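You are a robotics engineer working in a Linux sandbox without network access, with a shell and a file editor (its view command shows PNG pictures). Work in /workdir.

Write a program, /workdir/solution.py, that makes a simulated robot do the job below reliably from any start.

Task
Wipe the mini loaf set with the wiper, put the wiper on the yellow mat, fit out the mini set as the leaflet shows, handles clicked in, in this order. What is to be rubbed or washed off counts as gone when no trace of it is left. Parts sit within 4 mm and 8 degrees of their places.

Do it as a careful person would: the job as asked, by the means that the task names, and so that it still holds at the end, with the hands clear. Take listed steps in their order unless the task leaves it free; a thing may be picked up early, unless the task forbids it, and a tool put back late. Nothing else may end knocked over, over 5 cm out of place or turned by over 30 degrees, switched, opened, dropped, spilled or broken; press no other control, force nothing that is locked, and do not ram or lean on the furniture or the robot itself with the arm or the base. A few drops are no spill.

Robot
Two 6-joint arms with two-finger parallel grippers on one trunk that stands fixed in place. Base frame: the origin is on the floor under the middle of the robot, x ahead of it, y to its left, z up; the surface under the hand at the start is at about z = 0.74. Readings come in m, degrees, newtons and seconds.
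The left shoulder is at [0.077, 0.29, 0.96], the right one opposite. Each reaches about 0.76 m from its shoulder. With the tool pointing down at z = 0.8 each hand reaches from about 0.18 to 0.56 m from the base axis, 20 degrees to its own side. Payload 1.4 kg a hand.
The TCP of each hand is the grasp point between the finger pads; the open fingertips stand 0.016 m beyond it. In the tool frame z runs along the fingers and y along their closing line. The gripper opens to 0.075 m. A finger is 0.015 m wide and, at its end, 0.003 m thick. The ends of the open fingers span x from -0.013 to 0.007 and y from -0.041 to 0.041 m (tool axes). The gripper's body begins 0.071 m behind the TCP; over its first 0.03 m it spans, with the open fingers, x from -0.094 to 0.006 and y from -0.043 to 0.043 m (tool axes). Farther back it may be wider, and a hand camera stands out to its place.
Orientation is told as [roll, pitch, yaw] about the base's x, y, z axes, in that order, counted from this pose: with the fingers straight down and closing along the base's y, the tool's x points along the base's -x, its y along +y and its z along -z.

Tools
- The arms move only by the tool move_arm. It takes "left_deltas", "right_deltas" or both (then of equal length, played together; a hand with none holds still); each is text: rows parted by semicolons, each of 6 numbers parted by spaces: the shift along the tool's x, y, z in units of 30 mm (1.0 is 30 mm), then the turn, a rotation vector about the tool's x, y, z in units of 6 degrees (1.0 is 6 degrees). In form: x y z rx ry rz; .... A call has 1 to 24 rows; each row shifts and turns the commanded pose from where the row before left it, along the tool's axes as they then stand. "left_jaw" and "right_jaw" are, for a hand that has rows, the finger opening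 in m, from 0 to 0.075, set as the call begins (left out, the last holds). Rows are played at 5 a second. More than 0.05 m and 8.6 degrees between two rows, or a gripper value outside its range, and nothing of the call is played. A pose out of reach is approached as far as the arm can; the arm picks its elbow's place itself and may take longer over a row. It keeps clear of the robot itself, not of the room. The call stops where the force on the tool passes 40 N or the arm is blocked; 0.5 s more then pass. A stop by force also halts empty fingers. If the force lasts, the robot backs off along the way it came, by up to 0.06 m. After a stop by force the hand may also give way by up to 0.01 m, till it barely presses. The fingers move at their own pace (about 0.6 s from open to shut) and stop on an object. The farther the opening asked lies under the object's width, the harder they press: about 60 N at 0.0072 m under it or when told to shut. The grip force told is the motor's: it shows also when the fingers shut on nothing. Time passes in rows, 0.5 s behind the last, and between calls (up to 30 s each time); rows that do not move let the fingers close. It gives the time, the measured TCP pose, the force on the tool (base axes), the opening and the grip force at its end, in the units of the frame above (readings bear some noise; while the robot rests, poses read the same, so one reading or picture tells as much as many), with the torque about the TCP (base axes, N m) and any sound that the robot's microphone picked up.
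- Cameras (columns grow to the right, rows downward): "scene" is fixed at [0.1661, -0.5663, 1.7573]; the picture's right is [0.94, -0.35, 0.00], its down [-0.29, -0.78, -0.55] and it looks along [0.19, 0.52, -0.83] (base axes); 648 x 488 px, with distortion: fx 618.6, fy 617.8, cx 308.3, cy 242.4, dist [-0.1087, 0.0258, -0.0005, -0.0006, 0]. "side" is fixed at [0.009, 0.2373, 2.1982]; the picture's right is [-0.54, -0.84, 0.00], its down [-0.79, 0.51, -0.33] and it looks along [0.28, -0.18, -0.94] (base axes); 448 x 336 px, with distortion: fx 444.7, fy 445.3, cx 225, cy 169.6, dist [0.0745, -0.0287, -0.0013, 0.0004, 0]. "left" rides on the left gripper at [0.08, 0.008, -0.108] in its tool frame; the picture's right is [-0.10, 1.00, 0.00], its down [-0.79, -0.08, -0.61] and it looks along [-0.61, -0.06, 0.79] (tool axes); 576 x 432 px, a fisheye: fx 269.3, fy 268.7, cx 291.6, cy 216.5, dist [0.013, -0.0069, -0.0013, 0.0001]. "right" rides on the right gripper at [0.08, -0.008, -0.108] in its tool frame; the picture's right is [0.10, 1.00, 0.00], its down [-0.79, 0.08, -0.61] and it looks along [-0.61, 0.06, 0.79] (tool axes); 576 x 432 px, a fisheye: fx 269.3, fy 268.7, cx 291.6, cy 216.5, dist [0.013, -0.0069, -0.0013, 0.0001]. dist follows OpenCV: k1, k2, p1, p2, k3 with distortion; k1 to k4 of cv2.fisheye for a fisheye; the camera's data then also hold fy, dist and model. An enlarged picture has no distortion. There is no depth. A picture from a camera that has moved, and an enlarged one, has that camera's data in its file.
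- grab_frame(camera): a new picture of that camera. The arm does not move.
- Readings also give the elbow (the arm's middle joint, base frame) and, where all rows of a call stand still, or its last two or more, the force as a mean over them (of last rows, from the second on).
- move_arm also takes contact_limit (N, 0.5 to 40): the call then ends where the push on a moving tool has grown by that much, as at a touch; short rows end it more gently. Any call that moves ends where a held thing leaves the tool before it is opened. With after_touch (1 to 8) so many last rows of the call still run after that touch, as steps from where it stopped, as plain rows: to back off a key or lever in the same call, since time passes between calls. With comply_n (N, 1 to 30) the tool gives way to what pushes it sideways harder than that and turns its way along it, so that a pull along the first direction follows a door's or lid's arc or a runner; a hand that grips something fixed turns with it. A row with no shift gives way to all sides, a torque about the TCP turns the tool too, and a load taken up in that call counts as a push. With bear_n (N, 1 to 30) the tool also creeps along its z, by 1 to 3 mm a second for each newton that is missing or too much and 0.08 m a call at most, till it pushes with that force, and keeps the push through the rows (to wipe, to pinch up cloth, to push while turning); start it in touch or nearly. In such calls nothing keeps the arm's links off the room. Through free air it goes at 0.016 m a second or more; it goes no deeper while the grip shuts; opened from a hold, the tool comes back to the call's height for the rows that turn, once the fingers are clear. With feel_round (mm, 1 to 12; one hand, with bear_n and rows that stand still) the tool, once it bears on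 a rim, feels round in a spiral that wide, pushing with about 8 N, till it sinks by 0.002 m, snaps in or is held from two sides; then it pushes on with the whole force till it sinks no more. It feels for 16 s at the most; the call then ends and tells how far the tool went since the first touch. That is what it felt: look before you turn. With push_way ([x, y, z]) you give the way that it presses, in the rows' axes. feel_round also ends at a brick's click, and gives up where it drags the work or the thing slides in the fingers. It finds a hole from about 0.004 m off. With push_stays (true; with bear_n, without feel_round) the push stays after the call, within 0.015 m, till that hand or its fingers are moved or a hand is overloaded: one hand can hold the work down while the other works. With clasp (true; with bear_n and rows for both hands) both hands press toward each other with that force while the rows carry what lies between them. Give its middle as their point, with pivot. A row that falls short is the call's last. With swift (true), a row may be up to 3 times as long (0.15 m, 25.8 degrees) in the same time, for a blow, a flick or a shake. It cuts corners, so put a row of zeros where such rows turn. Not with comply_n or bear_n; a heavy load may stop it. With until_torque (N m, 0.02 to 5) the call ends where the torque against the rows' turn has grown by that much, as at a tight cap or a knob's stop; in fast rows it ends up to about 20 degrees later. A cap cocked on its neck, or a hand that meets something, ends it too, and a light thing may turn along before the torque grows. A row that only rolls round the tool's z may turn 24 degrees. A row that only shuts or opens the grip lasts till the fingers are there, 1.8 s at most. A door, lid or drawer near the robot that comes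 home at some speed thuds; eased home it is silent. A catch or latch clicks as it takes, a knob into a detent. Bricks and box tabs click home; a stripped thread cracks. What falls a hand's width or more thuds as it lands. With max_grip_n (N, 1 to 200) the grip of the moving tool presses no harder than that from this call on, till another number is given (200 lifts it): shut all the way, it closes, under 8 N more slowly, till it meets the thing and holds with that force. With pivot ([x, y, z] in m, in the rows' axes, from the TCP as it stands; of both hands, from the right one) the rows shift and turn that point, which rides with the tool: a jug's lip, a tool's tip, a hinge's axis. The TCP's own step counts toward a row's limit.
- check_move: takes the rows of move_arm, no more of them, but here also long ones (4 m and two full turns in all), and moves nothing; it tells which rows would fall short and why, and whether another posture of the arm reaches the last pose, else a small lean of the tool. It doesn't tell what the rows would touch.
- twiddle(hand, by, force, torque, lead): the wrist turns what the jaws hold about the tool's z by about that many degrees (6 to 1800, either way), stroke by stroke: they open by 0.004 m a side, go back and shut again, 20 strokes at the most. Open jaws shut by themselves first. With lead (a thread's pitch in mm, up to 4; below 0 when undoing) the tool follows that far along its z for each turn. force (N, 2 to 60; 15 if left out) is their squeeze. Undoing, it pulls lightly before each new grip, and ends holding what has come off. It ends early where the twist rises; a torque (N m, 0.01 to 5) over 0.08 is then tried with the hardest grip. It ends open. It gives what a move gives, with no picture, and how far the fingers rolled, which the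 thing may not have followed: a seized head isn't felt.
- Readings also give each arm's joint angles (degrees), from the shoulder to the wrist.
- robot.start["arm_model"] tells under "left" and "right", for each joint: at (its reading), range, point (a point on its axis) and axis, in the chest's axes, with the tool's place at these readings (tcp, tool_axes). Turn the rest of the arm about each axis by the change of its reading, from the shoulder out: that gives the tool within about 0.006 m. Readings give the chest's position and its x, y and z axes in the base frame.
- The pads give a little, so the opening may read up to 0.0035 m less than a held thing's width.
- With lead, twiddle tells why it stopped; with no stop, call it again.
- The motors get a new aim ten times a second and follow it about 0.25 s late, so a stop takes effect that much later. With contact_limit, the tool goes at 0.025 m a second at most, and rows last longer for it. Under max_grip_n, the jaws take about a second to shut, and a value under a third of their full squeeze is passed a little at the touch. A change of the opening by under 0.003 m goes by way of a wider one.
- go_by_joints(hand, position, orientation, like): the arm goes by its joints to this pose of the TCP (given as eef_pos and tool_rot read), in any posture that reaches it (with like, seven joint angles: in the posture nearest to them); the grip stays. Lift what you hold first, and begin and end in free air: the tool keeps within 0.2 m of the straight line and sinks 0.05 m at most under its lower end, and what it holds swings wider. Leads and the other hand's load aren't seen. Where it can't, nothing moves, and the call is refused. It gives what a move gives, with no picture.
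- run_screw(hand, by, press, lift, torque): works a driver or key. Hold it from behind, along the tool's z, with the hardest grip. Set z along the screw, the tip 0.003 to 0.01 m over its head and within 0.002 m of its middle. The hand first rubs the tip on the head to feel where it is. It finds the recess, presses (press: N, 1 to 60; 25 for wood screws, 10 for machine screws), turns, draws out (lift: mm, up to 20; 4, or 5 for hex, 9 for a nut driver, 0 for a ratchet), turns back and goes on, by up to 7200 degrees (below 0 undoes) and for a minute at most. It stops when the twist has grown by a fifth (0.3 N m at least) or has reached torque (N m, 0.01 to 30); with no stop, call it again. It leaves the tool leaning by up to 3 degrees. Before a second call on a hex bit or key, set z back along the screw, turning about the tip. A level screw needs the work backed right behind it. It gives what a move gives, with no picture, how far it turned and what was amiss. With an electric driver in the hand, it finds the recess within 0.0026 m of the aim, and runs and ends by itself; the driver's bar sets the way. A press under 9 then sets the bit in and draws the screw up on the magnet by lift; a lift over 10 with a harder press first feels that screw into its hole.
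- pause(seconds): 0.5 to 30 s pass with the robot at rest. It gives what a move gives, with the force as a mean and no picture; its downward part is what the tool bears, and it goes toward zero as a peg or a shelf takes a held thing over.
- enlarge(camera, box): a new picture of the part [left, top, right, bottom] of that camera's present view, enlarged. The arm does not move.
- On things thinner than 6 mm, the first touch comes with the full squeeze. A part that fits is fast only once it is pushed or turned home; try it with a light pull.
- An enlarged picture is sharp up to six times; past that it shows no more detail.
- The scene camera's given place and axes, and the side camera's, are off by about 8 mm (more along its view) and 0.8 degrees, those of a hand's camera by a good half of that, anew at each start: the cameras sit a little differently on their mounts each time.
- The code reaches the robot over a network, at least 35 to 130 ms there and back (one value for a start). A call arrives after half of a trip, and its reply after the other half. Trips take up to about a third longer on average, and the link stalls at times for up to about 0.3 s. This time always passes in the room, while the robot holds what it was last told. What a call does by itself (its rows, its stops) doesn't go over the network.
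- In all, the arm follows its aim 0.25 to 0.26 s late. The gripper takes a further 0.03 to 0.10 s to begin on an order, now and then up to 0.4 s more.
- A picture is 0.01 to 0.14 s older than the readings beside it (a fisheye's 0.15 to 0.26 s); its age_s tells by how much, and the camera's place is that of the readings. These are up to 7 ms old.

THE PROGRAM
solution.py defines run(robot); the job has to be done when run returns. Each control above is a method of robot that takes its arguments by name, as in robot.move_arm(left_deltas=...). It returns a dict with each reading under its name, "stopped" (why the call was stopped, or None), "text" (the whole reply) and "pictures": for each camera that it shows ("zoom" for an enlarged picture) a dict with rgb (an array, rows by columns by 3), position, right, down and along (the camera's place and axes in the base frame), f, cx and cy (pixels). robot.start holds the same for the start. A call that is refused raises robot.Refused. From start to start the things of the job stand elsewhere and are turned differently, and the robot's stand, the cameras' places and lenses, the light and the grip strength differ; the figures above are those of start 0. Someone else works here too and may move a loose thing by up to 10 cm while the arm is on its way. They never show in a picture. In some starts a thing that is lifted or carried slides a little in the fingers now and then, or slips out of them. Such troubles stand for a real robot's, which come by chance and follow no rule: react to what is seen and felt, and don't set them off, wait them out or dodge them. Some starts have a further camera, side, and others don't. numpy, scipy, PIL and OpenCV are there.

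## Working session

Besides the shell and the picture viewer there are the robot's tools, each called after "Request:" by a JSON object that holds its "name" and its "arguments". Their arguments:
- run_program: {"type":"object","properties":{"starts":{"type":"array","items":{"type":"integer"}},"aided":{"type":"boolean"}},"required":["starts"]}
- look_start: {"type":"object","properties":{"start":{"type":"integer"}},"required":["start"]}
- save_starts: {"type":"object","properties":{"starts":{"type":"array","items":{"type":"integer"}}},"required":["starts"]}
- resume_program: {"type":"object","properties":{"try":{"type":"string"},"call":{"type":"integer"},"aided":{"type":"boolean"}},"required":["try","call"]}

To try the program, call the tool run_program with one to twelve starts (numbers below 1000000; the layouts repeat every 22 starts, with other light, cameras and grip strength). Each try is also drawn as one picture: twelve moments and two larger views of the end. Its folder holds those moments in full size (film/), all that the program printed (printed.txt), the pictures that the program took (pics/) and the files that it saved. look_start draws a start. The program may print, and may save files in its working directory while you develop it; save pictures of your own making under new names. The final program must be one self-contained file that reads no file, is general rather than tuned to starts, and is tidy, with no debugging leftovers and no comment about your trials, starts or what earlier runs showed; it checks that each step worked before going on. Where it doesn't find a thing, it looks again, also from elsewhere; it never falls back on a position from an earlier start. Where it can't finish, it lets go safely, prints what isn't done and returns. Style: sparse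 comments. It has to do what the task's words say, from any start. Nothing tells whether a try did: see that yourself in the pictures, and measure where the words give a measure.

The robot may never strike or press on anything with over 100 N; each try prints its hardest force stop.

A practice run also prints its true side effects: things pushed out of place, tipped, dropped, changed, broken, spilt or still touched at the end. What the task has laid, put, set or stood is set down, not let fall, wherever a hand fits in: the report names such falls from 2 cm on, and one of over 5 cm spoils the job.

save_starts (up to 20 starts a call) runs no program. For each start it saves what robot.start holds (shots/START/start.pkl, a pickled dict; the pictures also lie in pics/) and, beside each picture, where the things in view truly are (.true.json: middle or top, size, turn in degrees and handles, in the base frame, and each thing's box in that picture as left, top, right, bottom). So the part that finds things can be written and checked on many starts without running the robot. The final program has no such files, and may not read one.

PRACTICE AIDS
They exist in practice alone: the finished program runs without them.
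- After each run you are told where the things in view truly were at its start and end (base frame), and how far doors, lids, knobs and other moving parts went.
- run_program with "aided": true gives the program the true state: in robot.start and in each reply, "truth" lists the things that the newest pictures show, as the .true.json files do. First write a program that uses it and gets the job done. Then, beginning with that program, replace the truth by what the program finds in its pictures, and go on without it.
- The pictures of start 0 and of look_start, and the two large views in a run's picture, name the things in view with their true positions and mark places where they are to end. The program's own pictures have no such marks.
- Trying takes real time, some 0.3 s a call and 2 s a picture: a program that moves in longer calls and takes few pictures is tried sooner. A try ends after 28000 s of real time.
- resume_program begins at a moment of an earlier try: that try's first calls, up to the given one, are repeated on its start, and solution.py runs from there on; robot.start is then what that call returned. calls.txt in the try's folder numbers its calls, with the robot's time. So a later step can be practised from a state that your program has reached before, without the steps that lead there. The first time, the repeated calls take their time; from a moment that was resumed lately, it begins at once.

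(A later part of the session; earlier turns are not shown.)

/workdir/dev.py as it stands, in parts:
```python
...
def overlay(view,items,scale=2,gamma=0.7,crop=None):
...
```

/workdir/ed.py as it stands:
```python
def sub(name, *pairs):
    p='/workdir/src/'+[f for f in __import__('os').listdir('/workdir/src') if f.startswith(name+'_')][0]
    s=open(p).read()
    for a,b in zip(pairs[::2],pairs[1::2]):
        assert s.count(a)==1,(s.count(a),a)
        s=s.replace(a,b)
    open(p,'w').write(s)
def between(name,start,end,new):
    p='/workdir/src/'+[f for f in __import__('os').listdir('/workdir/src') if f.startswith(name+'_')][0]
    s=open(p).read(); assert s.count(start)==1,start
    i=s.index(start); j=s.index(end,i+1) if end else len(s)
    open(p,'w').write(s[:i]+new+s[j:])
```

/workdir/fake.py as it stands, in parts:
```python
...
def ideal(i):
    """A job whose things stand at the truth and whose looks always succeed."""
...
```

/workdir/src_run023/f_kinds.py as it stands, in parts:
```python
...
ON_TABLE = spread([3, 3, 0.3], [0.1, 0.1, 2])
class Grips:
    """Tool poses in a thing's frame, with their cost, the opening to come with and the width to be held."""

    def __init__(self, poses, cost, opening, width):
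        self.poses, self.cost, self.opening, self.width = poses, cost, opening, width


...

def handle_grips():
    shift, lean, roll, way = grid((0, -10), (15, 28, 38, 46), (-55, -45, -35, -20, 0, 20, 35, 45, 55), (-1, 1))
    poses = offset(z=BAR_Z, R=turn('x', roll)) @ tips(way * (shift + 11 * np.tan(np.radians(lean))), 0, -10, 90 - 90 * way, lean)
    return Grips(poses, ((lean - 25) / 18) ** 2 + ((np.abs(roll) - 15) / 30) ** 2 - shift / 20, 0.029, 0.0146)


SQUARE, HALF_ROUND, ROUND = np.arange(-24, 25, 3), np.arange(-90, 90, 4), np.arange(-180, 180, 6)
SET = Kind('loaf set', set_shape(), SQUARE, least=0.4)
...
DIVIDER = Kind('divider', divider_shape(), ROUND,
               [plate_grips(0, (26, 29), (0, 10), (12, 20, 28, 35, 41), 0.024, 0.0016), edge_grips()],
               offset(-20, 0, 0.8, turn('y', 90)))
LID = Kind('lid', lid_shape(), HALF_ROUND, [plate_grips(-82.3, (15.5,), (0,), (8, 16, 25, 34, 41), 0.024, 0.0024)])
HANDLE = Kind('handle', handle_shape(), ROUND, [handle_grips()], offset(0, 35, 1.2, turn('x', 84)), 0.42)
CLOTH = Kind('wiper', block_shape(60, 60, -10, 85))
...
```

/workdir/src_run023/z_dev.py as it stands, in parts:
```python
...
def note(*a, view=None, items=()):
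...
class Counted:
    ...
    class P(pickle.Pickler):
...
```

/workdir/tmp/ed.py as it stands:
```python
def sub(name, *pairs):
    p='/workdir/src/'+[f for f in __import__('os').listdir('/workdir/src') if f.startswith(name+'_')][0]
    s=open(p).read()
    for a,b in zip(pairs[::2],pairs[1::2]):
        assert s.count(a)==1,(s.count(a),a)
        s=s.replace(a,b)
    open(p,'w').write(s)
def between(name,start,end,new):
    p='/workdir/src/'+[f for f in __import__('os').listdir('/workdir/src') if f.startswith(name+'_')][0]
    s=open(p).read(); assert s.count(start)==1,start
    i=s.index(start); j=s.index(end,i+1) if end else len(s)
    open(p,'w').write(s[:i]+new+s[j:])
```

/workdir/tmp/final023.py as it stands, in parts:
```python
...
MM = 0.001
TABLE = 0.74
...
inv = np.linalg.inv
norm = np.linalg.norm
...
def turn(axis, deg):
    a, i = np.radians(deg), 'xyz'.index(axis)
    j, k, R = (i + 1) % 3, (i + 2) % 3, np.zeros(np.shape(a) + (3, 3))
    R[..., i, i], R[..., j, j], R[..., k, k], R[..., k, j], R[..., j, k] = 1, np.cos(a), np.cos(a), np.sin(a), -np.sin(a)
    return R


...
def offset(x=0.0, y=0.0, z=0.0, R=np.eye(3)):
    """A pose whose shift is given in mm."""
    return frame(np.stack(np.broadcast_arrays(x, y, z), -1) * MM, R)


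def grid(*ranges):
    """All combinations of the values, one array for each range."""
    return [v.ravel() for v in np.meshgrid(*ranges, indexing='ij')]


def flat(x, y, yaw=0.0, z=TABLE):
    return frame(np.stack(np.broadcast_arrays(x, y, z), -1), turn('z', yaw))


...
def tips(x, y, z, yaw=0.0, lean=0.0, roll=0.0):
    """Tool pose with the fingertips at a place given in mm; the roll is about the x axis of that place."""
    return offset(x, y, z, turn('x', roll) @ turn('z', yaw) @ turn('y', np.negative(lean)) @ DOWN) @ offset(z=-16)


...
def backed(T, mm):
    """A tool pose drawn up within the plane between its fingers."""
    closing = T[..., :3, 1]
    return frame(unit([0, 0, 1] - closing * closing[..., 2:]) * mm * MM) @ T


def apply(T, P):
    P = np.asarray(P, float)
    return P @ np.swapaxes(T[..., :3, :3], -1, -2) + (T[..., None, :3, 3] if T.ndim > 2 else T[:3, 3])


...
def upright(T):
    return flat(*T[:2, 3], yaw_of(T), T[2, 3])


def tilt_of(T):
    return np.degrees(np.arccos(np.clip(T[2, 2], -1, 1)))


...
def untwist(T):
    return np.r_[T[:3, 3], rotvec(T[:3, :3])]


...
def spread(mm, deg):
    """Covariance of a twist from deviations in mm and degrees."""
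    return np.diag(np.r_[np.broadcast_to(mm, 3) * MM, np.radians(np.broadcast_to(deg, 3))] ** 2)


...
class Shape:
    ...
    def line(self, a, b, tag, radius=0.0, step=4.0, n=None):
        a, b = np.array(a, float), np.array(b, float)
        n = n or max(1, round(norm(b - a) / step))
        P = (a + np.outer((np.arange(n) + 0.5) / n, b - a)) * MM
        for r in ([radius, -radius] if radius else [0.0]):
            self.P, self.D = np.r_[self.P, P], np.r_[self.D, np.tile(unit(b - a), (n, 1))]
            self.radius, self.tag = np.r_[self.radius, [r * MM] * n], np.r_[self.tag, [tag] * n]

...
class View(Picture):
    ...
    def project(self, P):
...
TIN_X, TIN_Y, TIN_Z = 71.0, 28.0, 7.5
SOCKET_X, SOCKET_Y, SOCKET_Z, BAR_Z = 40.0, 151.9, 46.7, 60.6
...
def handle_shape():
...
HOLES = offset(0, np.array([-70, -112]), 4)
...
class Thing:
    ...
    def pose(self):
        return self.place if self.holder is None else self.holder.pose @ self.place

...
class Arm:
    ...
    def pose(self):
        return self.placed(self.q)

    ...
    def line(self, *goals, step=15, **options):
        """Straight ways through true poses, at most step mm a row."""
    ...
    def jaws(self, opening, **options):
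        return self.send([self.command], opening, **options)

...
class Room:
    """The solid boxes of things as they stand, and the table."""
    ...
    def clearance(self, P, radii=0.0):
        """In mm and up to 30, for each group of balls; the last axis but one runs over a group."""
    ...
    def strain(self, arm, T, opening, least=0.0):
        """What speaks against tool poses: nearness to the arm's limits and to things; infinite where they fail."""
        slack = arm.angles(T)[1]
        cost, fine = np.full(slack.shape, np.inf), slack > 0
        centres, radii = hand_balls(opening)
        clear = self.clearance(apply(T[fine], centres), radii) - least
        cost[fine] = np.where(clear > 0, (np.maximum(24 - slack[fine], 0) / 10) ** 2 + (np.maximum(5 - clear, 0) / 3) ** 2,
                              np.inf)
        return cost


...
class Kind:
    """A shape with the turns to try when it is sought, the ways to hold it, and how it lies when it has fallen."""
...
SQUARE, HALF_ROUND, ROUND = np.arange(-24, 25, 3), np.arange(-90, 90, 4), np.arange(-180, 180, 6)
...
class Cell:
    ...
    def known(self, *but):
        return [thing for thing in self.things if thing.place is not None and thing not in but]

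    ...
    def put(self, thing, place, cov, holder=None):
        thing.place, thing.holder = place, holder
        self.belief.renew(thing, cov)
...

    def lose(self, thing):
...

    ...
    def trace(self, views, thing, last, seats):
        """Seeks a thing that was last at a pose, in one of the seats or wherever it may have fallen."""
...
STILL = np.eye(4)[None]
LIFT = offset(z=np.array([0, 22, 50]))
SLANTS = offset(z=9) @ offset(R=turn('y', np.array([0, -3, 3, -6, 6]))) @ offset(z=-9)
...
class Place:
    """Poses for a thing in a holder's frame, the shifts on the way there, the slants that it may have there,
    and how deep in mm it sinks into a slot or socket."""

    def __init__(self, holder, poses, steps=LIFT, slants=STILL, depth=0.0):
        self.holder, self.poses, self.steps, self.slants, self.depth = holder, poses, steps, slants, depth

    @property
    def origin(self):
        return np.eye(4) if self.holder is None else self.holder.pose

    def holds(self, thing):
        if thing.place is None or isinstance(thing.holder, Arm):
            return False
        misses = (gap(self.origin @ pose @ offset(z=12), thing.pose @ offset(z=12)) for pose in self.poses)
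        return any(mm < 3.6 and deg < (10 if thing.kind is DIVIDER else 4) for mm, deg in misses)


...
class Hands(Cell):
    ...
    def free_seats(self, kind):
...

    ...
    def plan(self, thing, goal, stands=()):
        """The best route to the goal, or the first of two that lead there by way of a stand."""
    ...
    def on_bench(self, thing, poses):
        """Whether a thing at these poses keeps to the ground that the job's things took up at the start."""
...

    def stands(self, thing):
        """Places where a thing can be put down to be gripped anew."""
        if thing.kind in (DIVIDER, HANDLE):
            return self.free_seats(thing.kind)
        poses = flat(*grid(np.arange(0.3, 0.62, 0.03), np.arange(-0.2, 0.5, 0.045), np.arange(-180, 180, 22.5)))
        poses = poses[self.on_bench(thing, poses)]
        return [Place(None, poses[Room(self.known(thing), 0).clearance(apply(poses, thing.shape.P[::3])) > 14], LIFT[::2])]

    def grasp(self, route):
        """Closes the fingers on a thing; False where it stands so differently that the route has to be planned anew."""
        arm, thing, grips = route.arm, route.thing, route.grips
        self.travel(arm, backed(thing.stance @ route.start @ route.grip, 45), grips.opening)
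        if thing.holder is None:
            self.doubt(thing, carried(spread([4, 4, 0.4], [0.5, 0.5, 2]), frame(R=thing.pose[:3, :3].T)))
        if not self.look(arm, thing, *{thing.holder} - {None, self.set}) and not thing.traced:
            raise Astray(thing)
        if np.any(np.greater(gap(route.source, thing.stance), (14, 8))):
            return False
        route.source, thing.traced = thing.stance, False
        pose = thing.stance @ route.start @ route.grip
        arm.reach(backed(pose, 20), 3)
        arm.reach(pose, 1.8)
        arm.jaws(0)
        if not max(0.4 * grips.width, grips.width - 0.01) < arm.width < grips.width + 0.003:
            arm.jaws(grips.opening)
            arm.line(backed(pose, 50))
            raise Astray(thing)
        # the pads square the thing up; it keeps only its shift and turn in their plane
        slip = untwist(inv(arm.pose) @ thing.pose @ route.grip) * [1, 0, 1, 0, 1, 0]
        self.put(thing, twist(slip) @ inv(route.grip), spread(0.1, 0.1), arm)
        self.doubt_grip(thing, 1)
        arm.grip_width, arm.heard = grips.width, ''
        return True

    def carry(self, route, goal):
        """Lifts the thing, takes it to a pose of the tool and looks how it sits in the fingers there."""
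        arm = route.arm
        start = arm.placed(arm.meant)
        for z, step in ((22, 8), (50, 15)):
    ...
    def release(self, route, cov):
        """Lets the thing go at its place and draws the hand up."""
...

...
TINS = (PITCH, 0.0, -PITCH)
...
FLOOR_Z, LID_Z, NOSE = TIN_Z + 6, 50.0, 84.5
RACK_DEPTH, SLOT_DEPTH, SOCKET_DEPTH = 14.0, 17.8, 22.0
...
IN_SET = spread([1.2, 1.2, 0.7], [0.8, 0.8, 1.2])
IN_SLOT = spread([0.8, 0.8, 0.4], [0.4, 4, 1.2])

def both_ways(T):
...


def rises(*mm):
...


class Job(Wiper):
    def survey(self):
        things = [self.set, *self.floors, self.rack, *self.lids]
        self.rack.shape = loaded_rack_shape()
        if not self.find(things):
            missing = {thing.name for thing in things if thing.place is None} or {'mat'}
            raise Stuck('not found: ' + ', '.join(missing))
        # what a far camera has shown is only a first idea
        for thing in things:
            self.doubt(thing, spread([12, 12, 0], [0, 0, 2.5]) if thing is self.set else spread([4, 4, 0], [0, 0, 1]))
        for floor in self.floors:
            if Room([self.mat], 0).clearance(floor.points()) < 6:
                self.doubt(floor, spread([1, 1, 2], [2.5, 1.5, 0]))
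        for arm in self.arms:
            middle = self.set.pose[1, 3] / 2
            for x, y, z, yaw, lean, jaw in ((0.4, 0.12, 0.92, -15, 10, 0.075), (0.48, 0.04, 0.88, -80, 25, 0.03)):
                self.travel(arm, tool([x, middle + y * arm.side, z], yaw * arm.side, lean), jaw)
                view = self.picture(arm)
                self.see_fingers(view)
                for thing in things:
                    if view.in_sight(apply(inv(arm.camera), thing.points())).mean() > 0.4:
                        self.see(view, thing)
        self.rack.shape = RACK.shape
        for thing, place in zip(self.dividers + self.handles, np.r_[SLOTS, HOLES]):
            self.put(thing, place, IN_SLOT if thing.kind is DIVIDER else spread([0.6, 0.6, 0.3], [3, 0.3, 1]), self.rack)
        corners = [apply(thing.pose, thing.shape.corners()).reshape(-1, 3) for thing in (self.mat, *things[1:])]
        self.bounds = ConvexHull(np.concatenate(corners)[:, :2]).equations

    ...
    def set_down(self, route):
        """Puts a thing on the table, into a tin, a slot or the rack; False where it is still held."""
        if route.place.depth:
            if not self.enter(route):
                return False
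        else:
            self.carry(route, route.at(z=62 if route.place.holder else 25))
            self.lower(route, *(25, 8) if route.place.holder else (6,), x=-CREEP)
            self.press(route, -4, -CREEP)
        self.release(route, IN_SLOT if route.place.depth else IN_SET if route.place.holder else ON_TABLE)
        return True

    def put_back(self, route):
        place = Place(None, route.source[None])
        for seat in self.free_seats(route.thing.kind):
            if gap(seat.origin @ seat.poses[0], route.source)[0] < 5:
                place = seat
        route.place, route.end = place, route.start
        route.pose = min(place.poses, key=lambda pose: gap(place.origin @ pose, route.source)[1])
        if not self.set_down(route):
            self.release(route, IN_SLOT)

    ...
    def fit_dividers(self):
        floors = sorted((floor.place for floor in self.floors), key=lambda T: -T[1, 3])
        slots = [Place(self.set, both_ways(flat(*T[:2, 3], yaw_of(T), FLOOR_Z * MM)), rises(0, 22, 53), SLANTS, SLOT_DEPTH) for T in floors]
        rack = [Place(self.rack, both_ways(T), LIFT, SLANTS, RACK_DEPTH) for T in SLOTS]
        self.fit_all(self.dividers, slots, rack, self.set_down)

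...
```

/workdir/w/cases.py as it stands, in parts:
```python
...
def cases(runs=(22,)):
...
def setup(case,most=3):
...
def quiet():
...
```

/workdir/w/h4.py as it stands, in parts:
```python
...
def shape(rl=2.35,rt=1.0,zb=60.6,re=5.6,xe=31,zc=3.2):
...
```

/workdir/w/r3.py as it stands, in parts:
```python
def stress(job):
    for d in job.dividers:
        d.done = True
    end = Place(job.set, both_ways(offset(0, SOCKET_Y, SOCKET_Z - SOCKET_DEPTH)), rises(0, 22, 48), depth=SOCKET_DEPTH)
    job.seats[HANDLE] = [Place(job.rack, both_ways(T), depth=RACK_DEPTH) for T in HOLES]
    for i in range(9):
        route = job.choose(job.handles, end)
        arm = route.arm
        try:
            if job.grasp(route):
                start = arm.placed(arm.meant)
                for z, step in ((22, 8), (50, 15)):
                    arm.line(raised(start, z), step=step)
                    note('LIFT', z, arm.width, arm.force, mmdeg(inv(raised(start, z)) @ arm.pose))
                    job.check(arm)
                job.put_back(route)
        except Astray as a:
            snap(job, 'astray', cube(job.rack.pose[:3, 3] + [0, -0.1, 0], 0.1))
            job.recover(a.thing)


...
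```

```bash
cd /workdir; ls runs/023_start53 runs/027_start53; cat runs/023_start53/printed.txt | head -20
```

```text
runs/023_start53:
calls.txt
film
film.png
pics
printed.txt
solution.py

runs/027_start53:
calls.txt
ck26.pkl
ck39.pkl
ck71.pkl
ck92.pkl
ck93.pkl
film
film.png
log.txt
moves.pkl
pics
printed.txt
solution.py
v006_1.jpg
v007_2.jpg
v008_3.jpg
v009_4.jpg
v010_5.jpg
v011_6.jpg
v012_7.jpg
v013_8.jpg
v016_10.jpg
v016_11.jpg
v016_12.jpg
v016_13.jpg
v016_14.jpg
v016_15.jpg
v016_9.jpg
v019_16.jpg
v019_17.jpg
v019_18.jpg
v019_19.jpg
v023_20.jpg
v023_21.jpg
v023_22.jpg
v023_23.jpg
v023_24.jpg
v023_25.jpg
v023_26.jpg
v023_27.jpg
v026_28.jpg
v026_29.jpg
v026_30.jpg
v026_31.jpg
v026_32.jpg
v026_33.jpg
v026_34.jpg
v032_35.jpg
v032_36.jpg
v032_37.jpg
v033_38.jpg
v039_39.jpg
v044_40.jpg
v044_41.jpg
v045_42.jpg
v049_43.jpg
v049_44.jpg
v060_45.jpg
v060_46.jpg
v061_47.jpg
v065_48.jpg
v065_49.jpg
v065_50.jpg
v066_51.jpg
v071_52.jpg
v076_53.jpg
v076_54.jpg
v077_55.jpg
v081_56.jpg
v081_57.jpg
v091_58.jpg
v091_59.jpg
v092_60.jpg
Stopped: a handle does not go to its place. Not done: the handles; the last check.
```

```bash
cd /workdir && for r in 009 010 011 012 013 014 015 016 017 018 019 020 021 024 025 026 027 028; do grep -H "SLIPPED" runs/${r}_*/log.txt 2>/dev/null | cut -c6-120; done; cat w/slips.py; for r in 009 010 011 012 013 014 015 016 017 018 019 020 021; do echo -n "$r: "; cat runs/${r}_*/log.txt 2>/dev/null | grep -E " shut " | awk '{print $4}' | sort | uniq -c | tr '\n' ' '; echo; done
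```

```text
017_start3/log.txt:45 102s SLIPPED false floor 0.0 [540.32 153.59 757.68]
018_start2/log.txt:196 335s SLIPPED lid 0.0 [333.59 300.53 784.83]
018_start3/log.txt:63 121s SLIPPED false floor 0.0 [543.38  53.66 763.38]
019_start2/log.txt:207 358s SLIPPED lid 0.0002 [333.27 299.14 780.65]
028_start52/log.txt:152 199s SLIPPED handle 0.0001 [ 562.89 -289.67  839.72]
import glob,re
for f in sorted(glob.glob('/workdir/runs/0*_start*/log.txt')):
    sab=False; n=0
    for l in open(f):
        if ' shut ' in l or 'pinched' in l: sab=False; n+=1
        if 'SABOTAGE' in l: sab=True
        if 'SLIPPED' in l and not sab: print(f.split('/')[3], 'grasp',n, l.strip()[:100])
009: 
010: 
011: 
012: 
013: 
014: 
015: 
016:       1 divider       3 false 
017:       1 false       2 handle 
018:       5 false       4 handle       3 lid 
019:       3 lid 
020:      43 divider      36 false      40 handle      64 lid 
021:      39 divider      35 false      26 handle      57 lid 
```

```bash
cd /workdir && grep -l "left the tool" runs/*/log.txt runs/*/printed.txt 2>/dev/null | head -30; grep -h "TEXT" runs/02[0-8]_*/log.txt | sed -E 's/^[0-9]+ [0-9]+s //; s/[-0-9.]+/N/g' | sort | uniq -c | sort -rn | head -20 | cut -c1-220; ls runs | grep -E "^0(0[3-9]|1[0-9])" | tr '\n' ' '; for f in runs/02[01]_*/log.txt; do n=$(grep -c "RECOVERED" $f); [ $n -gt 0 ] && echo $f $(grep RECOVERED $f | cut -c1-90); done
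```

```text
runs/017_start3/log.txt
runs/018_start2/log.txt
runs/019_start2/log.txt
runs/022_start24/log.txt
runs/028_start52/log.txt
    885 TEXT ['stops so far: N']
     58 TEXT ['heard: snap']
     15 TEXT ['stops so far: N', 'stopped in row N (right hand): the arm was blocked; the commanded pose is now the measured one']
      9 TEXT ["right hand out of reach, approached as far as the arm can: row N (row N: the arm would meet the robot's body; short by N m and N degrees)"]
      3 TEXT ['heard: thud']
      2 TEXT ['stopped in row N (right hand): the held thing left the tool; the commanded pose is now the measured one']
      2 TEXT ['heard: snap', 'stops so far: N']
      2 TEXT ['heard: pop']
      2 TEXT ['heard: pop', 'stops so far: N']
      1 TEXT ['stops so far: N', 'stopped in row N (left hand): the arm was blocked (hand on something outside); the commanded pose is now the measured one']
      1 TEXT ['heard: thud', 'stops so far: N']
      1 TEXT ["right hand out of reach, approached as far as the arm can: row N (row N: the arm can't take that pose from this posture; short by N m and N degrees)", 'stops so far: N']
003_start3 004_start12 005_start3 006_start3 007_start3 008_start0 008_start3 008_start7 009_start10 009_start3 009_start7 010_start3 011_start3 012_start3 013_start3 014_start3 015_start3 016_start11 016_start3 016_start4 017_start11 017_start20 017_start3 017_start4 017_start6 017_start7 018_start11 018_start2 018_start3 018_start4 018_start6 018_start7 019_start2 runs/021_start23/log.txt 200 496s RECOVERED divider None [ 605.1 -168.98 47.24 -4.59 153.09 11.68] 213 536s RECOVERED divider None [ 576.46 -151.39 37.19 52.86 80.51 -117.21] 381 824s RECOVERED handle None [ 568.56 -298.46 9.77 -4.21 -35.84 -175.25] 444 936s RECOVERED handle None [ 563.08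 -348.98 1.08 0.54 -97.79 -150.21] 458 979s RECOVERED handle None [ 608.7 -204.64 38.74 39.86 -35.34 -84.64] 483 1059s RECOVERED handle None [ 570.95 -279.17 15.34 -1.34 -57.43 -169.35] 540 1176s RECOVERED handle None [ 563.53 -345.53 4.77 1.19 -97.02 -150.79]
```

```bash
cd /workdir && HIDE=" see |travel|stops so far: 0'\]|trace" W=150 ./lg 21 23 | sed -n '/^18[0-9] /,/^216 /p' | head -40; head -c 600 runs/021_start23/solution.py | head -3; tail -12 runs/021_start23/solution.py; grep -H "SLIPPED" runs/02[01]_*/log.txt | head; tail -5 runs/020_start0/solution.py
```

```text
181 460s overlook right 4.7 -75 0 185 -72
186 468s SITS false floor [ 1.78  0.77  0.42 -0.15 -0.3  -0.3 ]
186 468s CHECKPOINT fit_floors
186 468s ROUTE divider right [16.6, 16.6, 18.5] stand from [ 547.16 -163.72  743.89] -1 tip [ 0.  0. 26.] dir [ 0.    0.57 -0.82] slant 0 3 to [  1.78
190 480s NOSEE right w divider s 0.54 t 0.54 n 56 off 7.1 [ 2.   1.4  2.5  0.  23.2  1.1] [v190_64]
191 480s NOSEE right z divider s 0.08 t 0.08 n 58 off 1.7 [-0.3  0.7  0.5  0.  -2.5  1.2] [v191_65]
191 480s CHECKPOINT astray
191 480s overlook right 4.4 -40 -35 220 90
194 486s overlook right 5.9 -40 35 220 -90
200 496s RECOVERED divider None [ 605.1  -168.98   47.24   -4.59  153.09   11.68]
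200 496s ROUTE divider right [16.6, inf, 19.4] stand from [ 512.6  -165.73  743.79] -1 tip [ 0.  0. 26.] dir [ 0.    0.57 -0.82] slant 0 3 to [  1.78 
204 526s NOSEE right w rack s 0.41 t 0.41 n 41 off 2.6 [-0.3 -0.9 -0.1 -0.  -0.1  0.6] [v204_74]
204 526s NOSEE right w divider s 0.45 t 0.45 n 58 off 1.9 [ 0.9  0.   0.1 -0.   1.7  2.1] [v204_75]
205 526s NOSEE right z divider s 0.35 t 0.35 n 66 off 1.8 [-0.5  0.3 -0.1  0.   1.6  1.9] [v205_76]
205 526s CHECKPOINT astray
205 526s overlook right 1.6 -40 -35 150 90
208 532s overlook right 2.2 -110 0 185 72
213 536s RECOVERED divider None [ 576.46 -151.39   37.19   52.86   80.51 -117.21]
213 536s ROUTE none
Traceback (most recent call last):
<run_path>.Stuck: a divider does not go to its place
213 536s FAILED fit_dividers Stuck('a divider does not go to its place')
213 536s CHECKPOINT failed
213 536s ROUTE lid left [6.6, 13.4, 11.6] stand from [449.36 349.36 740.  ] -91 tip [-82.3   0.   15.5] dir [ 0.    0.28 -0.96] slant 0 0 to [480. 295
220 574s grip at [ 0.47 -0.94  0.06 -0.1   0.01  0.03] [-0.5 -0.4  0.2]
221 575s shut lid 0.0021 [ 1.07 -1.28  0.56  0.02  0.11  0.11]
221 575s CHECKPOINT grasped
228 586s lower lid 6 [-1.64 -0.64  4.5 ] [ 0.2  0.3 -0.3]
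229 587s press lid -4 0.0 [-0.5   0.01  0.28] [-1.3 -0.7  2.9]
235 592s ROUTE lid left [0.3] direct from [479.2  294.88 740.11] 0 tip [-82.3   0.   15.5] dir [ 0.   -0.28 -0.96] slant 0 0 to [ 0. 98. 50.] 0
242 608s grip at [-0.54  0.12  0.07  0.22  0.07  0.15] [ 0.3  0.1 -0.1]
243 609s shut lid 0.0024 [-0.46 -0.17  1.55  0.29 -0.04  0.1 ]
243 609s CHECKPOINT grasped
252 620s nose [-73.98   2.62  13.87  -5.1    1.85  -0.34] [ 0.1 -0.6 -1.1]
253 621s nose [-70.24   1.53   3.33  -5.26   1.36  -0.26] [-0.2  0.4  1.1]
257 625s nose [-67.79  -0.22   0.81   0.15   0.43   0.1 ] [ 1.2 -0.3  0.8]
258 630s nose [-35.1   -0.34   0.88   0.25   0.24   0.02] [-1.8  0.4  0.1]
258 630s nose [-35.1   -0.34   0.88   0.25   0.24   0.02] [-1.8  0.4  0.1]
259 633s nose [85.16  0.87 -0.48  0.37  1.26 -0.23] [-6.8  1.3  0.1]
259 633s nose [85.16  0.87 -0.48  0.37  1.26 -0.23] [-6.8  1.3  0.1]
import cv2
import numpy as np
from scipy import ndimage
    print('END', stage)


def which(robot):
    for i in range(22):
        s = pickle.load(open('/workdir/shots/%d/start.pkl' % i, 'rb'))
        if np.allclose(s['pictures']['scene']['position'], robot.start['pictures']['scene']['position'], atol=1e-4):
            return i


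def run(robot):
    staged(robot, ['survey', 'wipe', 'fit_floors', 'fit_dividers', 'fit_lids', 'fit_handles', 'review', 'withdraw', lambda job: snap(job, 'end', job.set.points())])
            return i


def run(robot):
    staged(robot, ['survey', 'fit_floors', 'fit_dividers', 'fit_lids', 'fit_handles', lambda job: (job.park(*job.arms), snap(job, 'end', job.set.points()))])
```

```bash
cd /workdir && cat > tmp/e.py <<'EOF'
from ed import *
sub('f',
'''    """Tool poses in a thing's frame, with their cost, the opening to come with and the width to be held."""

    def __init__(self, poses, cost, opening, width):
        self.poses, self.cost, self.opening, self.width = poses, cost, opening, width
''','''    """Tool poses in a thing's frame, with their cost, the opening to come with, the width to be held, the squeeze,
    and by how many mm the fingertips go on to find what the thing lies on."""

    def __init__(self, poses, cost, opening, width, newtons=200, sink=0):
        self.poses, self.cost, self.opening, self.width, self.newtons, self.sink = poses, cost, opening, width, newtons, sink
''',
"[handle_grips()]","\n              [bar_grips((0, 20, 35, 45, 55), (15,), (0, -10), 0.029, 0), bar_grips((64, 72, 80, 88), (3.5, 4.8, 6), (0,), 0.024, 3)],\n             ")
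between('f','def handle_grips','SQUARE, HALF','''def bar_grips(rolls, depths, shifts, opening, sink):
    """Grips on a handle's bar, rolled about it to either side, with the fingers reaching so far past its middle."""
    shift, lean, roll, depth, way = grid(shifts, (15, 28, 38, 46), np.union1d(rolls, np.negative(rolls)), depths, (-1, 1))
    past = depth - 6 * np.sin(np.radians(lean))
    poses = offset(z=BAR_Z, R=turn('x', roll)) @ tips(way * (shift + past * np.tan(np.radians(lean))), 0, -past, 90 - 90 * way, lean)
    cost = ((lean - 25) / 18) ** 2 + ((np.abs(roll) - 15) / 30) ** 2 - shift / 20 + 4 * np.maximum(7 - depth, 0)
    return Grips(poses, cost, opening, 0.0146, 25, sink)


''')
sub('f',"ROUND, \n","ROUND,\n")
sub('h',
'''    """Poses for a thing in a holder's frame, the shifts on the way there, the slants that it may have there,
    and how deep in mm it sinks into a slot or socket."""

    def __init__(self, holder, poses, steps=LIFT, slants=STILL, depth=0.0):
        self.holder, self.poses, self.steps, self.slants, self.depth = holder, poses, steps, slants, depth
''','''    """Poses for a thing in a holder's frame, the shifts on the way there, the slants at which it may be put there,
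    how deep in mm it sinks into a slot or socket, and by how many degrees it may lean in it."""

    def __init__(self, holder, poses, steps=LIFT, slants=STILL, depth=0.0, play=4):
        self.holder, self.poses, self.steps, self.slants, self.depth, self.play = holder, poses, steps, slants, depth, play
''',
"deg < (10 if thing.kind is DIVIDER else 4) for","deg < self.play for",
'''        arm.jaws(0)
        note('shut\'''','''        if grips.sink:
            arm.line(backed(pose, -grips.sink), free=False)
        arm.jaws(0, max_grip_n=grips.newtons)
        note('shut\'''',
'''        slip = untwist(inv(arm.pose) @ thing.pose @ route.grip) * [1, 0, 1, 0, 1, 0]
''','''        slip, seated = untwist(inv(arm.pose) @ thing.pose @ route.grip) * [1, 0, 1, 0, 1, 0], thing.holder is not None
''',
'''        arm.grip_width, arm.heard = grips.width, ''
        return True
''','''        arm.grip_width, arm.heard = grips.width, ''
        if seated and thing.kind is HANDLE:
            # leaning legs would jam in their holes
            route.source = upright(route.source @ offset(z=7)) @ offset(z=-7)
            arm.line(route.source @ inv(thing.place), step=6, free=False)
        return True
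''')
sub('j',
"IN_SLOT = spread([0.8, 0.8, 0.4], [0.4, 4, 1.2])","IN_SLOT = {DIVIDER: spread([0.8, 0.8, 0.4], [0.4, 4, 1.2]), HANDLE: spread([0.7, 0.7, 0.3], [4, 0.3, 1])}",
"IN_SLOT if thing.kind is DIVIDER else spread([0.6, 0.6, 0.3], [3, 0.3, 1])","IN_SLOT[thing.kind]",
"self.release(route, IN_SLOT if route.place.depth else","self.release(route, IN_SLOT[route.thing.kind] if route.place.depth else",
"route.source)[0] < 5:","route.source)[0] < 8:",
"self.release(route, IN_SLOT)","self.release(route, IN_SLOT[route.thing.kind])",
"rises(0, 22, 53), SLANTS, SLOT_DEPTH) for T in floors]","rises(0, 22, 53), SLANTS, SLOT_DEPTH, 10)\n                 for T in floors]",
"LIFT, SLANTS, RACK_DEPTH)","LIFT, SLANTS, RACK_DEPTH, 10)",
"both_ways(T), depth=RACK_DEPTH)","both_ways(T), depth=RACK_DEPTH, play=10)")
EOF
./py tmp/e.py; sed -n 28,50p src/f_kinds.py
cat > w/t40.py <<'EOF'
from cases import *
quiet()
for lay in (20,0,3,6,11):
    job=ideal(lay); sy=job.set.pose[1,3]
    for th,tin in zip(job.floors,TINS): job.put(th,offset(0,tin,TIN_Z),ON_TABLE,job.set)
    for th,tin in zip(job.lids,TINS): job.put(th,offset(0,tin,LID_Z),ON_TABLE,job.set)
    for th in job.dividers: job.lose(th)
    ends = [Place(job.set, both_ways(offset(0, y, SOCKET_Z - SOCKET_DEPTH)), rises(0, 22, 48), depth=SOCKET_DEPTH) for y in (SOCKET_Y, -SOCKET_Y)]
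    rack = [Place(job.rack, both_ways(T), depth=RACK_DEPTH,play=10) for T in HOLES]
    job.seats[HANDLE]=ends+rack
    h=job.handles[0]
    print('layout',lay,sy)
    for x,y,z in ((0.56,-0.46,0),(0.64,-0.46,0),(0.48,-0.44,0),(0.67,-0.3,0),(0.45,-0.3,4),(0.56,-0.24,18),(0.55,0,59.4),(0.38,0,0),(0.54,0.24,0)):
        out=[]
        for yaw in range(0,360,30):
            job.put(h,flat(x,sy+y,yaw,TABLE+z*MM)@HANDLE.rest,ON_TABLE)
            t=time.time()
            r=job.plan(h,ends[0],job.stands(h))
            out.append('%5s'%('-' if not r.arm else '%s%s%d'%(r.arm.name[0],'' if r.place is ends[0] else 's',r.cost)))
        print('%.2f %5.2f %2d'%(x,y,z),' '.join(out),'%.1fs'%(time.time()-t),flush=True)
    if lay==0: break
EOF
cat py; timeout 550 ./py w/t40.py
```

```text
    return Grips(tips(x, way * shift, z, 90 * way, lean), cost, opening, thickness)


def edge_grips():
    """Grips across a divider's upper corners."""
    lean, yaw = grid((15, 25, 35), (0, 180))
    return Grips(tips(0, 0, 40, yaw, lean) @ offset(z=10), 3 + ((lean - 20) / 16) ** 2, 0.075, 0.0625)


def bar_grips(rolls, depths, shifts, opening, sink):
    """Grips on a handle's bar, rolled about it to either side, with the fingers reaching so far past its middle."""
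    shift, lean, roll, depth, way = grid(shifts, (15, 28, 38, 46), np.union1d(rolls, np.negative(rolls)), depths, (-1, 1))
    past = depth - 6 * np.sin(np.radians(lean))
    poses = offset(z=BAR_Z, R=turn('x', roll)) @ tips(way * (shift + past * np.tan(np.radians(lean))), 0, -past, 90 - 90 * way, lean)
    cost = ((lean - 25) / 18) ** 2 + ((np.abs(roll) - 15) / 30) ** 2 - shift / 20 + 4 * np.maximum(7 - depth, 0)
    return Grips(poses, cost, opening, 0.0146, 25, sink)


SQUARE, HALF_ROUND, ROUND = np.arange(-24, 25, 3), np.arange(-90, 90, 4), np.arange(-180, 180, 6)
SET = Kind('loaf set', set_shape(), SQUARE, least=0.4)
RACK = Kind('rack', rack_shape(), SQUARE, least=0.45)
FLOOR = Kind('false floor', floor_shape(), HALF_ROUND, [plate_grips(0, (13, 16), (0, 9), (12, 20, 27, 33), 0.03, 0.009)])
DIVIDER = Kind('divider', divider_shape(), ROUND,
#!/bin/bash
cd /workdir; PYTHONPATH=/workdir:$PYTHONPATH exec python3 "$@"Traceback (most recent call last):
  File "/workdir/w/t40.py", line 1, in <module>
    from cases import *
  File "/workdir/w/cases.py", line 1, in <module>
    from fake import *
  File "/workdir/fake.py", line 1, in <module>
    from dev import *
  File "/workdir/dev.py", line 3, in <module>
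    for _f in sorted(glob.glob('/workdir/src/[a-z]_*.py')): exec(compile(open(_f).read(),_f,'exec'))
                                                                 ~~~~~~~^^^^^^^^^^^^^^^^^^^^^^^^^^^
  File "/workdir/src/f_kinds.py", line 56
    , offset(0, 35, 1.2, turn('x', 84)), 0.42)
    ^
SyntaxError: invalid syntax
```

```bash
cd /workdir && cat > tmp/e.py <<'EOF'
from ed import *
between('f',"HANDLE = Kind(","CLOTH = ",'''HANDLE = Kind('handle', handle_shape(), ROUND,
              [bar_grips((0, 20, 35, 45, 55), (15,), (0, -10), 0.029, 0), bar_grips((64, 72, 80, 88), (3.5, 4.8, 6), (0,), 0.024, 3)],
              offset(0, 35, 1.2, turn('x', 84)), 0.42)
''')
EOF
./py tmp/e.py; timeout 550 ./py w/t40.py
```

```text
layout 20 -0.04
0.56 -0.46  0  rs29     -     -     -  rs26   r21   r20   r20   r20  rs29  rs29  rs29 0.4s
0.64 -0.46  0     -     -     -     -     -     -   r22   r21  rs30  rs31     -  rs32 0.4s
0.48 -0.44  0  rs29  rs29     -   r22   r20   r20   r20   r20   r20  rs29  rs29  rs29 0.3s
0.67 -0.30  0     -     -     -     -     -     -  rs26     -   r21     -  rs29     - 0.3s
0.45 -0.30  4  rs29  rs29  rs29   r20   r20   r20   r20   r20   r20   r21  rs29  rs29 0.4s
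0.56 -0.24 18  rs29  rs29     -     -     -   r21   r20   r20   r20   r20  rs29  rs29 0.4s
0.55  0.00 59   l16  rs29     -     -     -     -  rs26   r21   r20   l13   l13   l13 0.3s
0.38  0.00  0   l11   l11   l22     -     -   r20   r20   l18   l11   l11   l11   l11 0.4s
0.54  0.24  0   l11   l11   l17   l20     -     -     -     -   l23   l11   l11   l11 0.3s
layout 0 0.01
0.56 -0.46  0  rs32     -     -     -  rs27   r21   r20   r20   r20   r25  rs32  rs32 0.3s
0.64 -0.46  0     -     -     -     -     -     -   r21   r21   r21  rs33     -  rs32 0.3s
0.48 -0.44  0  rs32  rs32  rs35   r22   r20   r20   r20   r20   r20  rs32  rs32  rs32 0.3s
0.67 -0.30  0     -     -     -     -     -     -  rs27     -   r21     -  rs32     - 0.3s
0.45 -0.30  4  rs32  rs32  rs32   r21   r20   r20   r20   r20   r20   r20  rs32  rs32 0.3s
0.56 -0.24 18  rs32  rs32     -     -     -   r21   r20   r20   r20   r20  rs32  rs32 0.3s
0.55  0.00 59   l12  rs33     -     -     -     -  rs28   r24   l20   l12   l12   l12 0.3s
0.38  0.00  0   l12   l12   l17     -     -   r24   r20   r20   l12   l12   l12   l12 0.4s
0.54  0.24  0   l12   l12   l17   l22     -     -     -     -     -   l13   l12   l12 0.3s
```

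```bash
cd /workdir && cat > tmp/e.py <<'EOF'
from ed import *
sub('f',"bar_grips((64, 72, 80, 88), (3.5, 4.8, 6), (0,), 0.024, 3)]","bar_grips(np.arange(64, 105, 8), (2, 3.5, 4.8, 6), (0,), 0.024, 3)]",
"((np.abs(roll) - 15) / 30) ** 2 - shift","np.minimum(((np.abs(roll) - 15) / 30) ** 2, 4) - shift")
between('h','    def stands(','    def grasp(','''    def stands(self, thing):
        """Places where a thing can be put down to be gripped anew."""
        if thing.kind is DIVIDER or thing.kind is HANDLE and thing.holder:
            return self.free_seats(thing.kind)
        coarse = thing.kind is HANDLE
        poses = flat(*grid(np.arange(0.3, 0.62, 0.03)[coarse:4 if coarse else None], np.arange(-0.2, 0.5, 0.045),
                           np.arange(-180, 180, 90 if coarse else 22.5))) @ thing.kind.rest
        poses = poses[self.on_bench(thing, poses)]
        poses = poses[Room(self.known(thing), 0).clearance(apply(poses, thing.shape.P[::3])) > 14]
        return [Place(None, poses, LIFT[::2])] + coarse * self.free_seats(thing.kind)

''')
sub('j',"IN_SET if route.place.holder else ON_TABLE)","IN_SET if route.place.holder else ON_TABLE)")
EOF
./py tmp/e.py; sed -i 's/if lay==0: break/break/; s/for lay in (20,0,3,6,11)/for lay in (0,)/; s/if r.place is ends\[0\] else .s./if r.place is ends[0] else "s" if r.place.holder else "t"/' w/t40.py; sed -i "s/\"s\" if r.place.holder else \"t\"/'s' if r.place.holder else 't'/" w/t40.py; timeout 550 ./py w/t40.py
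```

```text
layout 0 0.01
0.56 -0.46  0  rt31  rt31  rt32  rt31  rs27   r21   r20   r20   r20   r25  rt31  rt31 9.1s
0.64 -0.46  0  rt31  rt32  rt49  rt49     -  rt40   r21   r21   r21   r29  rt45  rt31 7.6s
0.48 -0.44  0  rt31  rt31  rt31   r22   r20   r20   r20   r20   r20  rt31  rt31  rt31 7.5s
0.67 -0.30  0  rt40  rt32  rt48     -  rt48  rt32   r25     -   r21   r25  rs32  rt31 9.5s
0.45 -0.30  4  rt30  rt30  rt30   r21   r20   r20   r20   r20   r20   r20  rt30  rt30 7.8s
```

```bash
cd /workdir && cat > tmp/e.py <<'EOF'
from ed import *
sub('e',"        clear = self.clearance(apply(T[fine], centres), radii) - least\n",
"        clear = np.concatenate([self.clearance(apply(part, centres), radii)\n                                for part in np.array_split(T[fine], fine.sum() // 3000 + 1)]) - least\n")
EOF
./py tmp/e.py; sed -i 's/for x,y,z in ((0.56,-0.46,0),(0.64,-0.46,0),(0.48,-0.44,0),(0.67,-0.3,0),(0.45,-0.3,4),/for x,y,z in (/' w/t40.py; /usr/bin/time -v timeout 550 ./py w/t40.py 2>&1 | grep -vE "^\s+(Page|Swaps|File|Socket|Signals|Vol|Invol|Major|Minor|Average|Percent|System|Command)"
```

```text
bash: line 253: /usr/bin/time: No such file or directory
```

```bash
cd /workdir && echo 'import resource; print(resource.getrusage(resource.RUSAGE_SELF).ru_maxrss/1e3,"MB")' >> w/t40.py; timeout 550 ./py w/t40.py; cat w/c1.py
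```

```text
layout 0 0.01
0.56 -0.24 18  rt30  rt30  rt30  rt31  rt30   r21   r20   r20   r20   r20  rt30  rt30 4.3s
0.55  0.00 59   l11  rt30  rt31  lt40   l28   l27   l27   r24   l20   l11   l11   l11 5.0s
0.38  0.00  0   l11   l11   l16  rt30   l27   r24   r20   r20   l11   l11   l11   l11 7.6s
0.54  0.24  0   l11   l11   l16   l20   l28   l27   l27   l27   l27   l12   l11   l11 5.4s
198.188 MB
from w.cases import *
quiet(); ims=[]
for case in cases():
    if case[4] not in ('divider','handle'): continue
    job,thing,views,true=setup(case)
    print(case[1:5],len(views),true, (job.last[:3,3]*1000).round())
    if true is None: continue
    row=[]
    for v in views[:2]:
        uv=v.project(apply(inv(v.camera),true[0]/1000)); u,w=np.clip(uv,[70,70],[v.w-70,v.h-70]).astype(int)
        im=cv2.resize((255*(v.rgb[w-70:w+70,u-70:u+70,::-1]/255.)**0.7).astype(np.uint8),None,fx=1.4,fy=1.4,interpolation=cv2.INTER_CUBIC); row.append(im)
    im=np.hstack(row); cv2.putText(im,'%d/%d t%d'%(case[1],case[2],true[2]),(2,14),0,0.5,(0,255,255),1); ims.append(im)
while len(ims)%4: ims.append(ims[0]*0)
cv2.imwrite('tmp/m.png',np.vstack([np.hstack(ims[i:i+4]) for i in range(0,len(ims),4)]))
```

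```bash
cd /workdir && cat > w/c2.py <<'EOF'
from w.cases import *
quiet()
kinds=sys.argv[1].split(',')
cache='/workdir/tmp/cases_%s.pkl'
good=0;n=0;ims=[]
for case in cases():
    if case[4].split()[-1] not in kinds: continue
    if len(sys.argv)>2 and '%d/%d'%case[1:3] not in sys.argv[2].split(','): continue
    job,thing,views,true=setup(case)
    if true is None or len(views)<2: continue
    for s in job.seats.get(thing.kind,[]): s.play=10 if s.depth and (thing.kind is DIVIDER or s.holder is job.rack) else 4
    job.look=lambda *a:True
    t=time.time()
    seats=job.free_seats(thing.kind)
    ok=job.trace(views[:2],thing,job.last,[s.origin@s.poses[0] for s in seats])
    if not ok and len(views)>2: ok=job.trace(views,thing,job.last,[s.origin@s.poses[0] for s in seats])
    err=apply(thing.pose,[0,0,CENTRE[case[4]]])*1000-true[0] if ok else None
    fine=ok and norm(err)<7 and abs(tilt_of(thing.pose)-true[2])<12
    good+=bool(fine);n+=1
    print(case[1:3],case[4],'ok ' if fine else 'BAD' if ok else 'none',None if err is None else err.round(1),'tilt',ok and round(tilt_of(thing.pose)),true[2],'at',true[0].round(),'%.0fs'%(time.time()-t),getattr(job,'scores',''),flush=True)
    if not fine:
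        row=[]
        for v in views[:2]:
            uv=v.project(apply(inv(v.camera),true[0]/1000)); u,w=np.clip(uv,[80,80],[v.w-80,v.h-80]).astype(int)
            im=overlay(v,[(thing.shape,inv(v.camera)@thing.pose,(0,0,255))] if ok else [],2,0.7,(u-80,w-80,u+80,w+80)); 
            cv2.circle(im,tuple(((uv-[u-80,w-80])*2).astype(int)),3,(0,255,0),-1); row.append(im)
        im=np.hstack(row); cv2.putText(im,'%d/%d t%d'%(case[1],case[2],true[2]),(2,14),0,0.5,(0,255,255),1); ims.append(im)
print(good,'of',n)
if ims:
    while len(ims)%2: ims.append(ims[0]*0)
    cv2.imwrite('tmp/m_%s.png'%kinds[0],np.vstack([np.hstack(ims[i:i+2]) for i in range(0,len(ims),2)]))
EOF
(timeout 570 ./py w/c2.py handle > tmp/h.txt 2>&1 &); timeout 570 ./py w/c2.py divider > tmp/d.txt 2>&1; cat tmp/d.txt tmp/h.txt
```

```text
(23, 218) divider ok  [ 4.5  4.2 -1.1] tilt 5 5.0 at [541.  60. 775.] 18s 
(24, 214) divider BAD [-2.6  8.3  2.3] tilt 110 113.0 at [ 492. -174.  754.] 15s 
(26, 118) divider ok  [-3.8  1.5  1.7] tilt 88 90.0 at [ 477. -201.  745.] 17s 
(26, 142) divider none None tilt False 89.0 at [ 564. -167.  753.] 16s 
(26, 160) divider BAD [83.6 58.3 66.1] tilt 131 89.0 at [ 564. -167.  753.] 19s 
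(26, 184) divider ok  [-3.5  1.4  0.3] tilt 92 90.0 at [ 573. -224.  759.] 19s 
(28, 190) divider BAD [-1.9  7.2 -0.5] tilt 91 90.0 at [ 541. -116.  759.] 17s 
(29, 161) divider BAD [65.8 -2.5 30.3] tilt 44 2.0 at [541. 159. 775.] 21s 
(29, 179) divider BAD [-3.   3.5 16.3] tilt 4 2.0 at [541. 159. 775.] 19s 
(29, 387) divider none None tilt False 53.0 at [554. -37. 768.] 41s 
(29, 524) divider ok  [-3.3  4.9  1.4] tilt 91 90.0 at [ 587. -187.  759.] 20s 
(35, 170) divider BAD [78.9 39.3 30.8] tilt 70 86.0 at [ 547. -112.  762.] 19s 
(35, 223) divider BAD [12.3  2.7  6.6] tilt 41 4.0 at [ 597. -174.  764.] 19s 
(35, 240) divider ok  [0.7 2.6 0. ] tilt 3 0.0 at [ 598. -173.  764.] 16s 
(37, 135) divider BAD [-2.9 -3.  27.8] tilt 82 3.0 at [ 523. -173.  764.] 19s 
(37, 164) divider ok  [-0.4  0.4 -0.6] tilt 2 3.0 at [539.  61. 775.] 18s 
(39, 152) divider BAD [ 2.1 -2.7  9.5] tilt 92 54.0 at [560.  10. 767.] 17s 
(39, 268) divider ok  [ 2.5 -0.9  0.8] tilt 59 59.0 at [ 630. -186.  751.] 44s 
(43, 124) divider ok  [3.8 2.4 0.5] tilt 11 5.0 at [538.  61. 775.] 16s 
(43, 186) divider BAD [52.8  0.8  4.1] tilt 38 6.0 at [ 559. -173.  764.] 16s 
8 of 20
(23, 1413) handle none None tilt False 91.0 at [514. 236. 748.] 45s 
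(23, 1457) handle none None tilt False 19.0 at [536. -94. 785.] 21s 
(23, 1476) handle BAD [156.2  -2.6  19.2] tilt 37 19.0 at [536. -94. 785.] 22s 
(26, 469) handle ok  [-3.6  1.3 -1. ] tilt 85 85.0 at [ 564. -244.  763.] 22s 
(29, 822) handle none None tilt False 123.0 at [ 529. -120.  780.] 57s 
(33, 313) handle ok  [-4.9  1.3 -1.3] tilt 3 0.0 at [542.   6. 799.] 20s 
(35, 541) handle none None tilt False 97.0 at [664. 104. 780.] 47s 
(36, 458) handle none None tilt False 85.0 at [580. 193. 805.] 22s 
(36, 492) handle ok  [-6.2  2.4 -0.7] tilt 1 0.0 at [542. -91. 799.] 21s 
(37, 475) handle ok  [-5.1  2.3  0. ] tilt 2 0.0 at [542. -93. 798.] 21s 
(39, 496) handle none None tilt False 76.0 at [617.  84. 792.] 45s 
(40, 353) handle BAD [  2.9 -85.2  85.9] tilt 89 85.0 at [606. 182. 745.] 22s 
(40, 383) handle BAD [-0.7 -9.  -4.7] tilt 87 88.0 at [ 580. -520.  747.] 24s 
4 of 13
```

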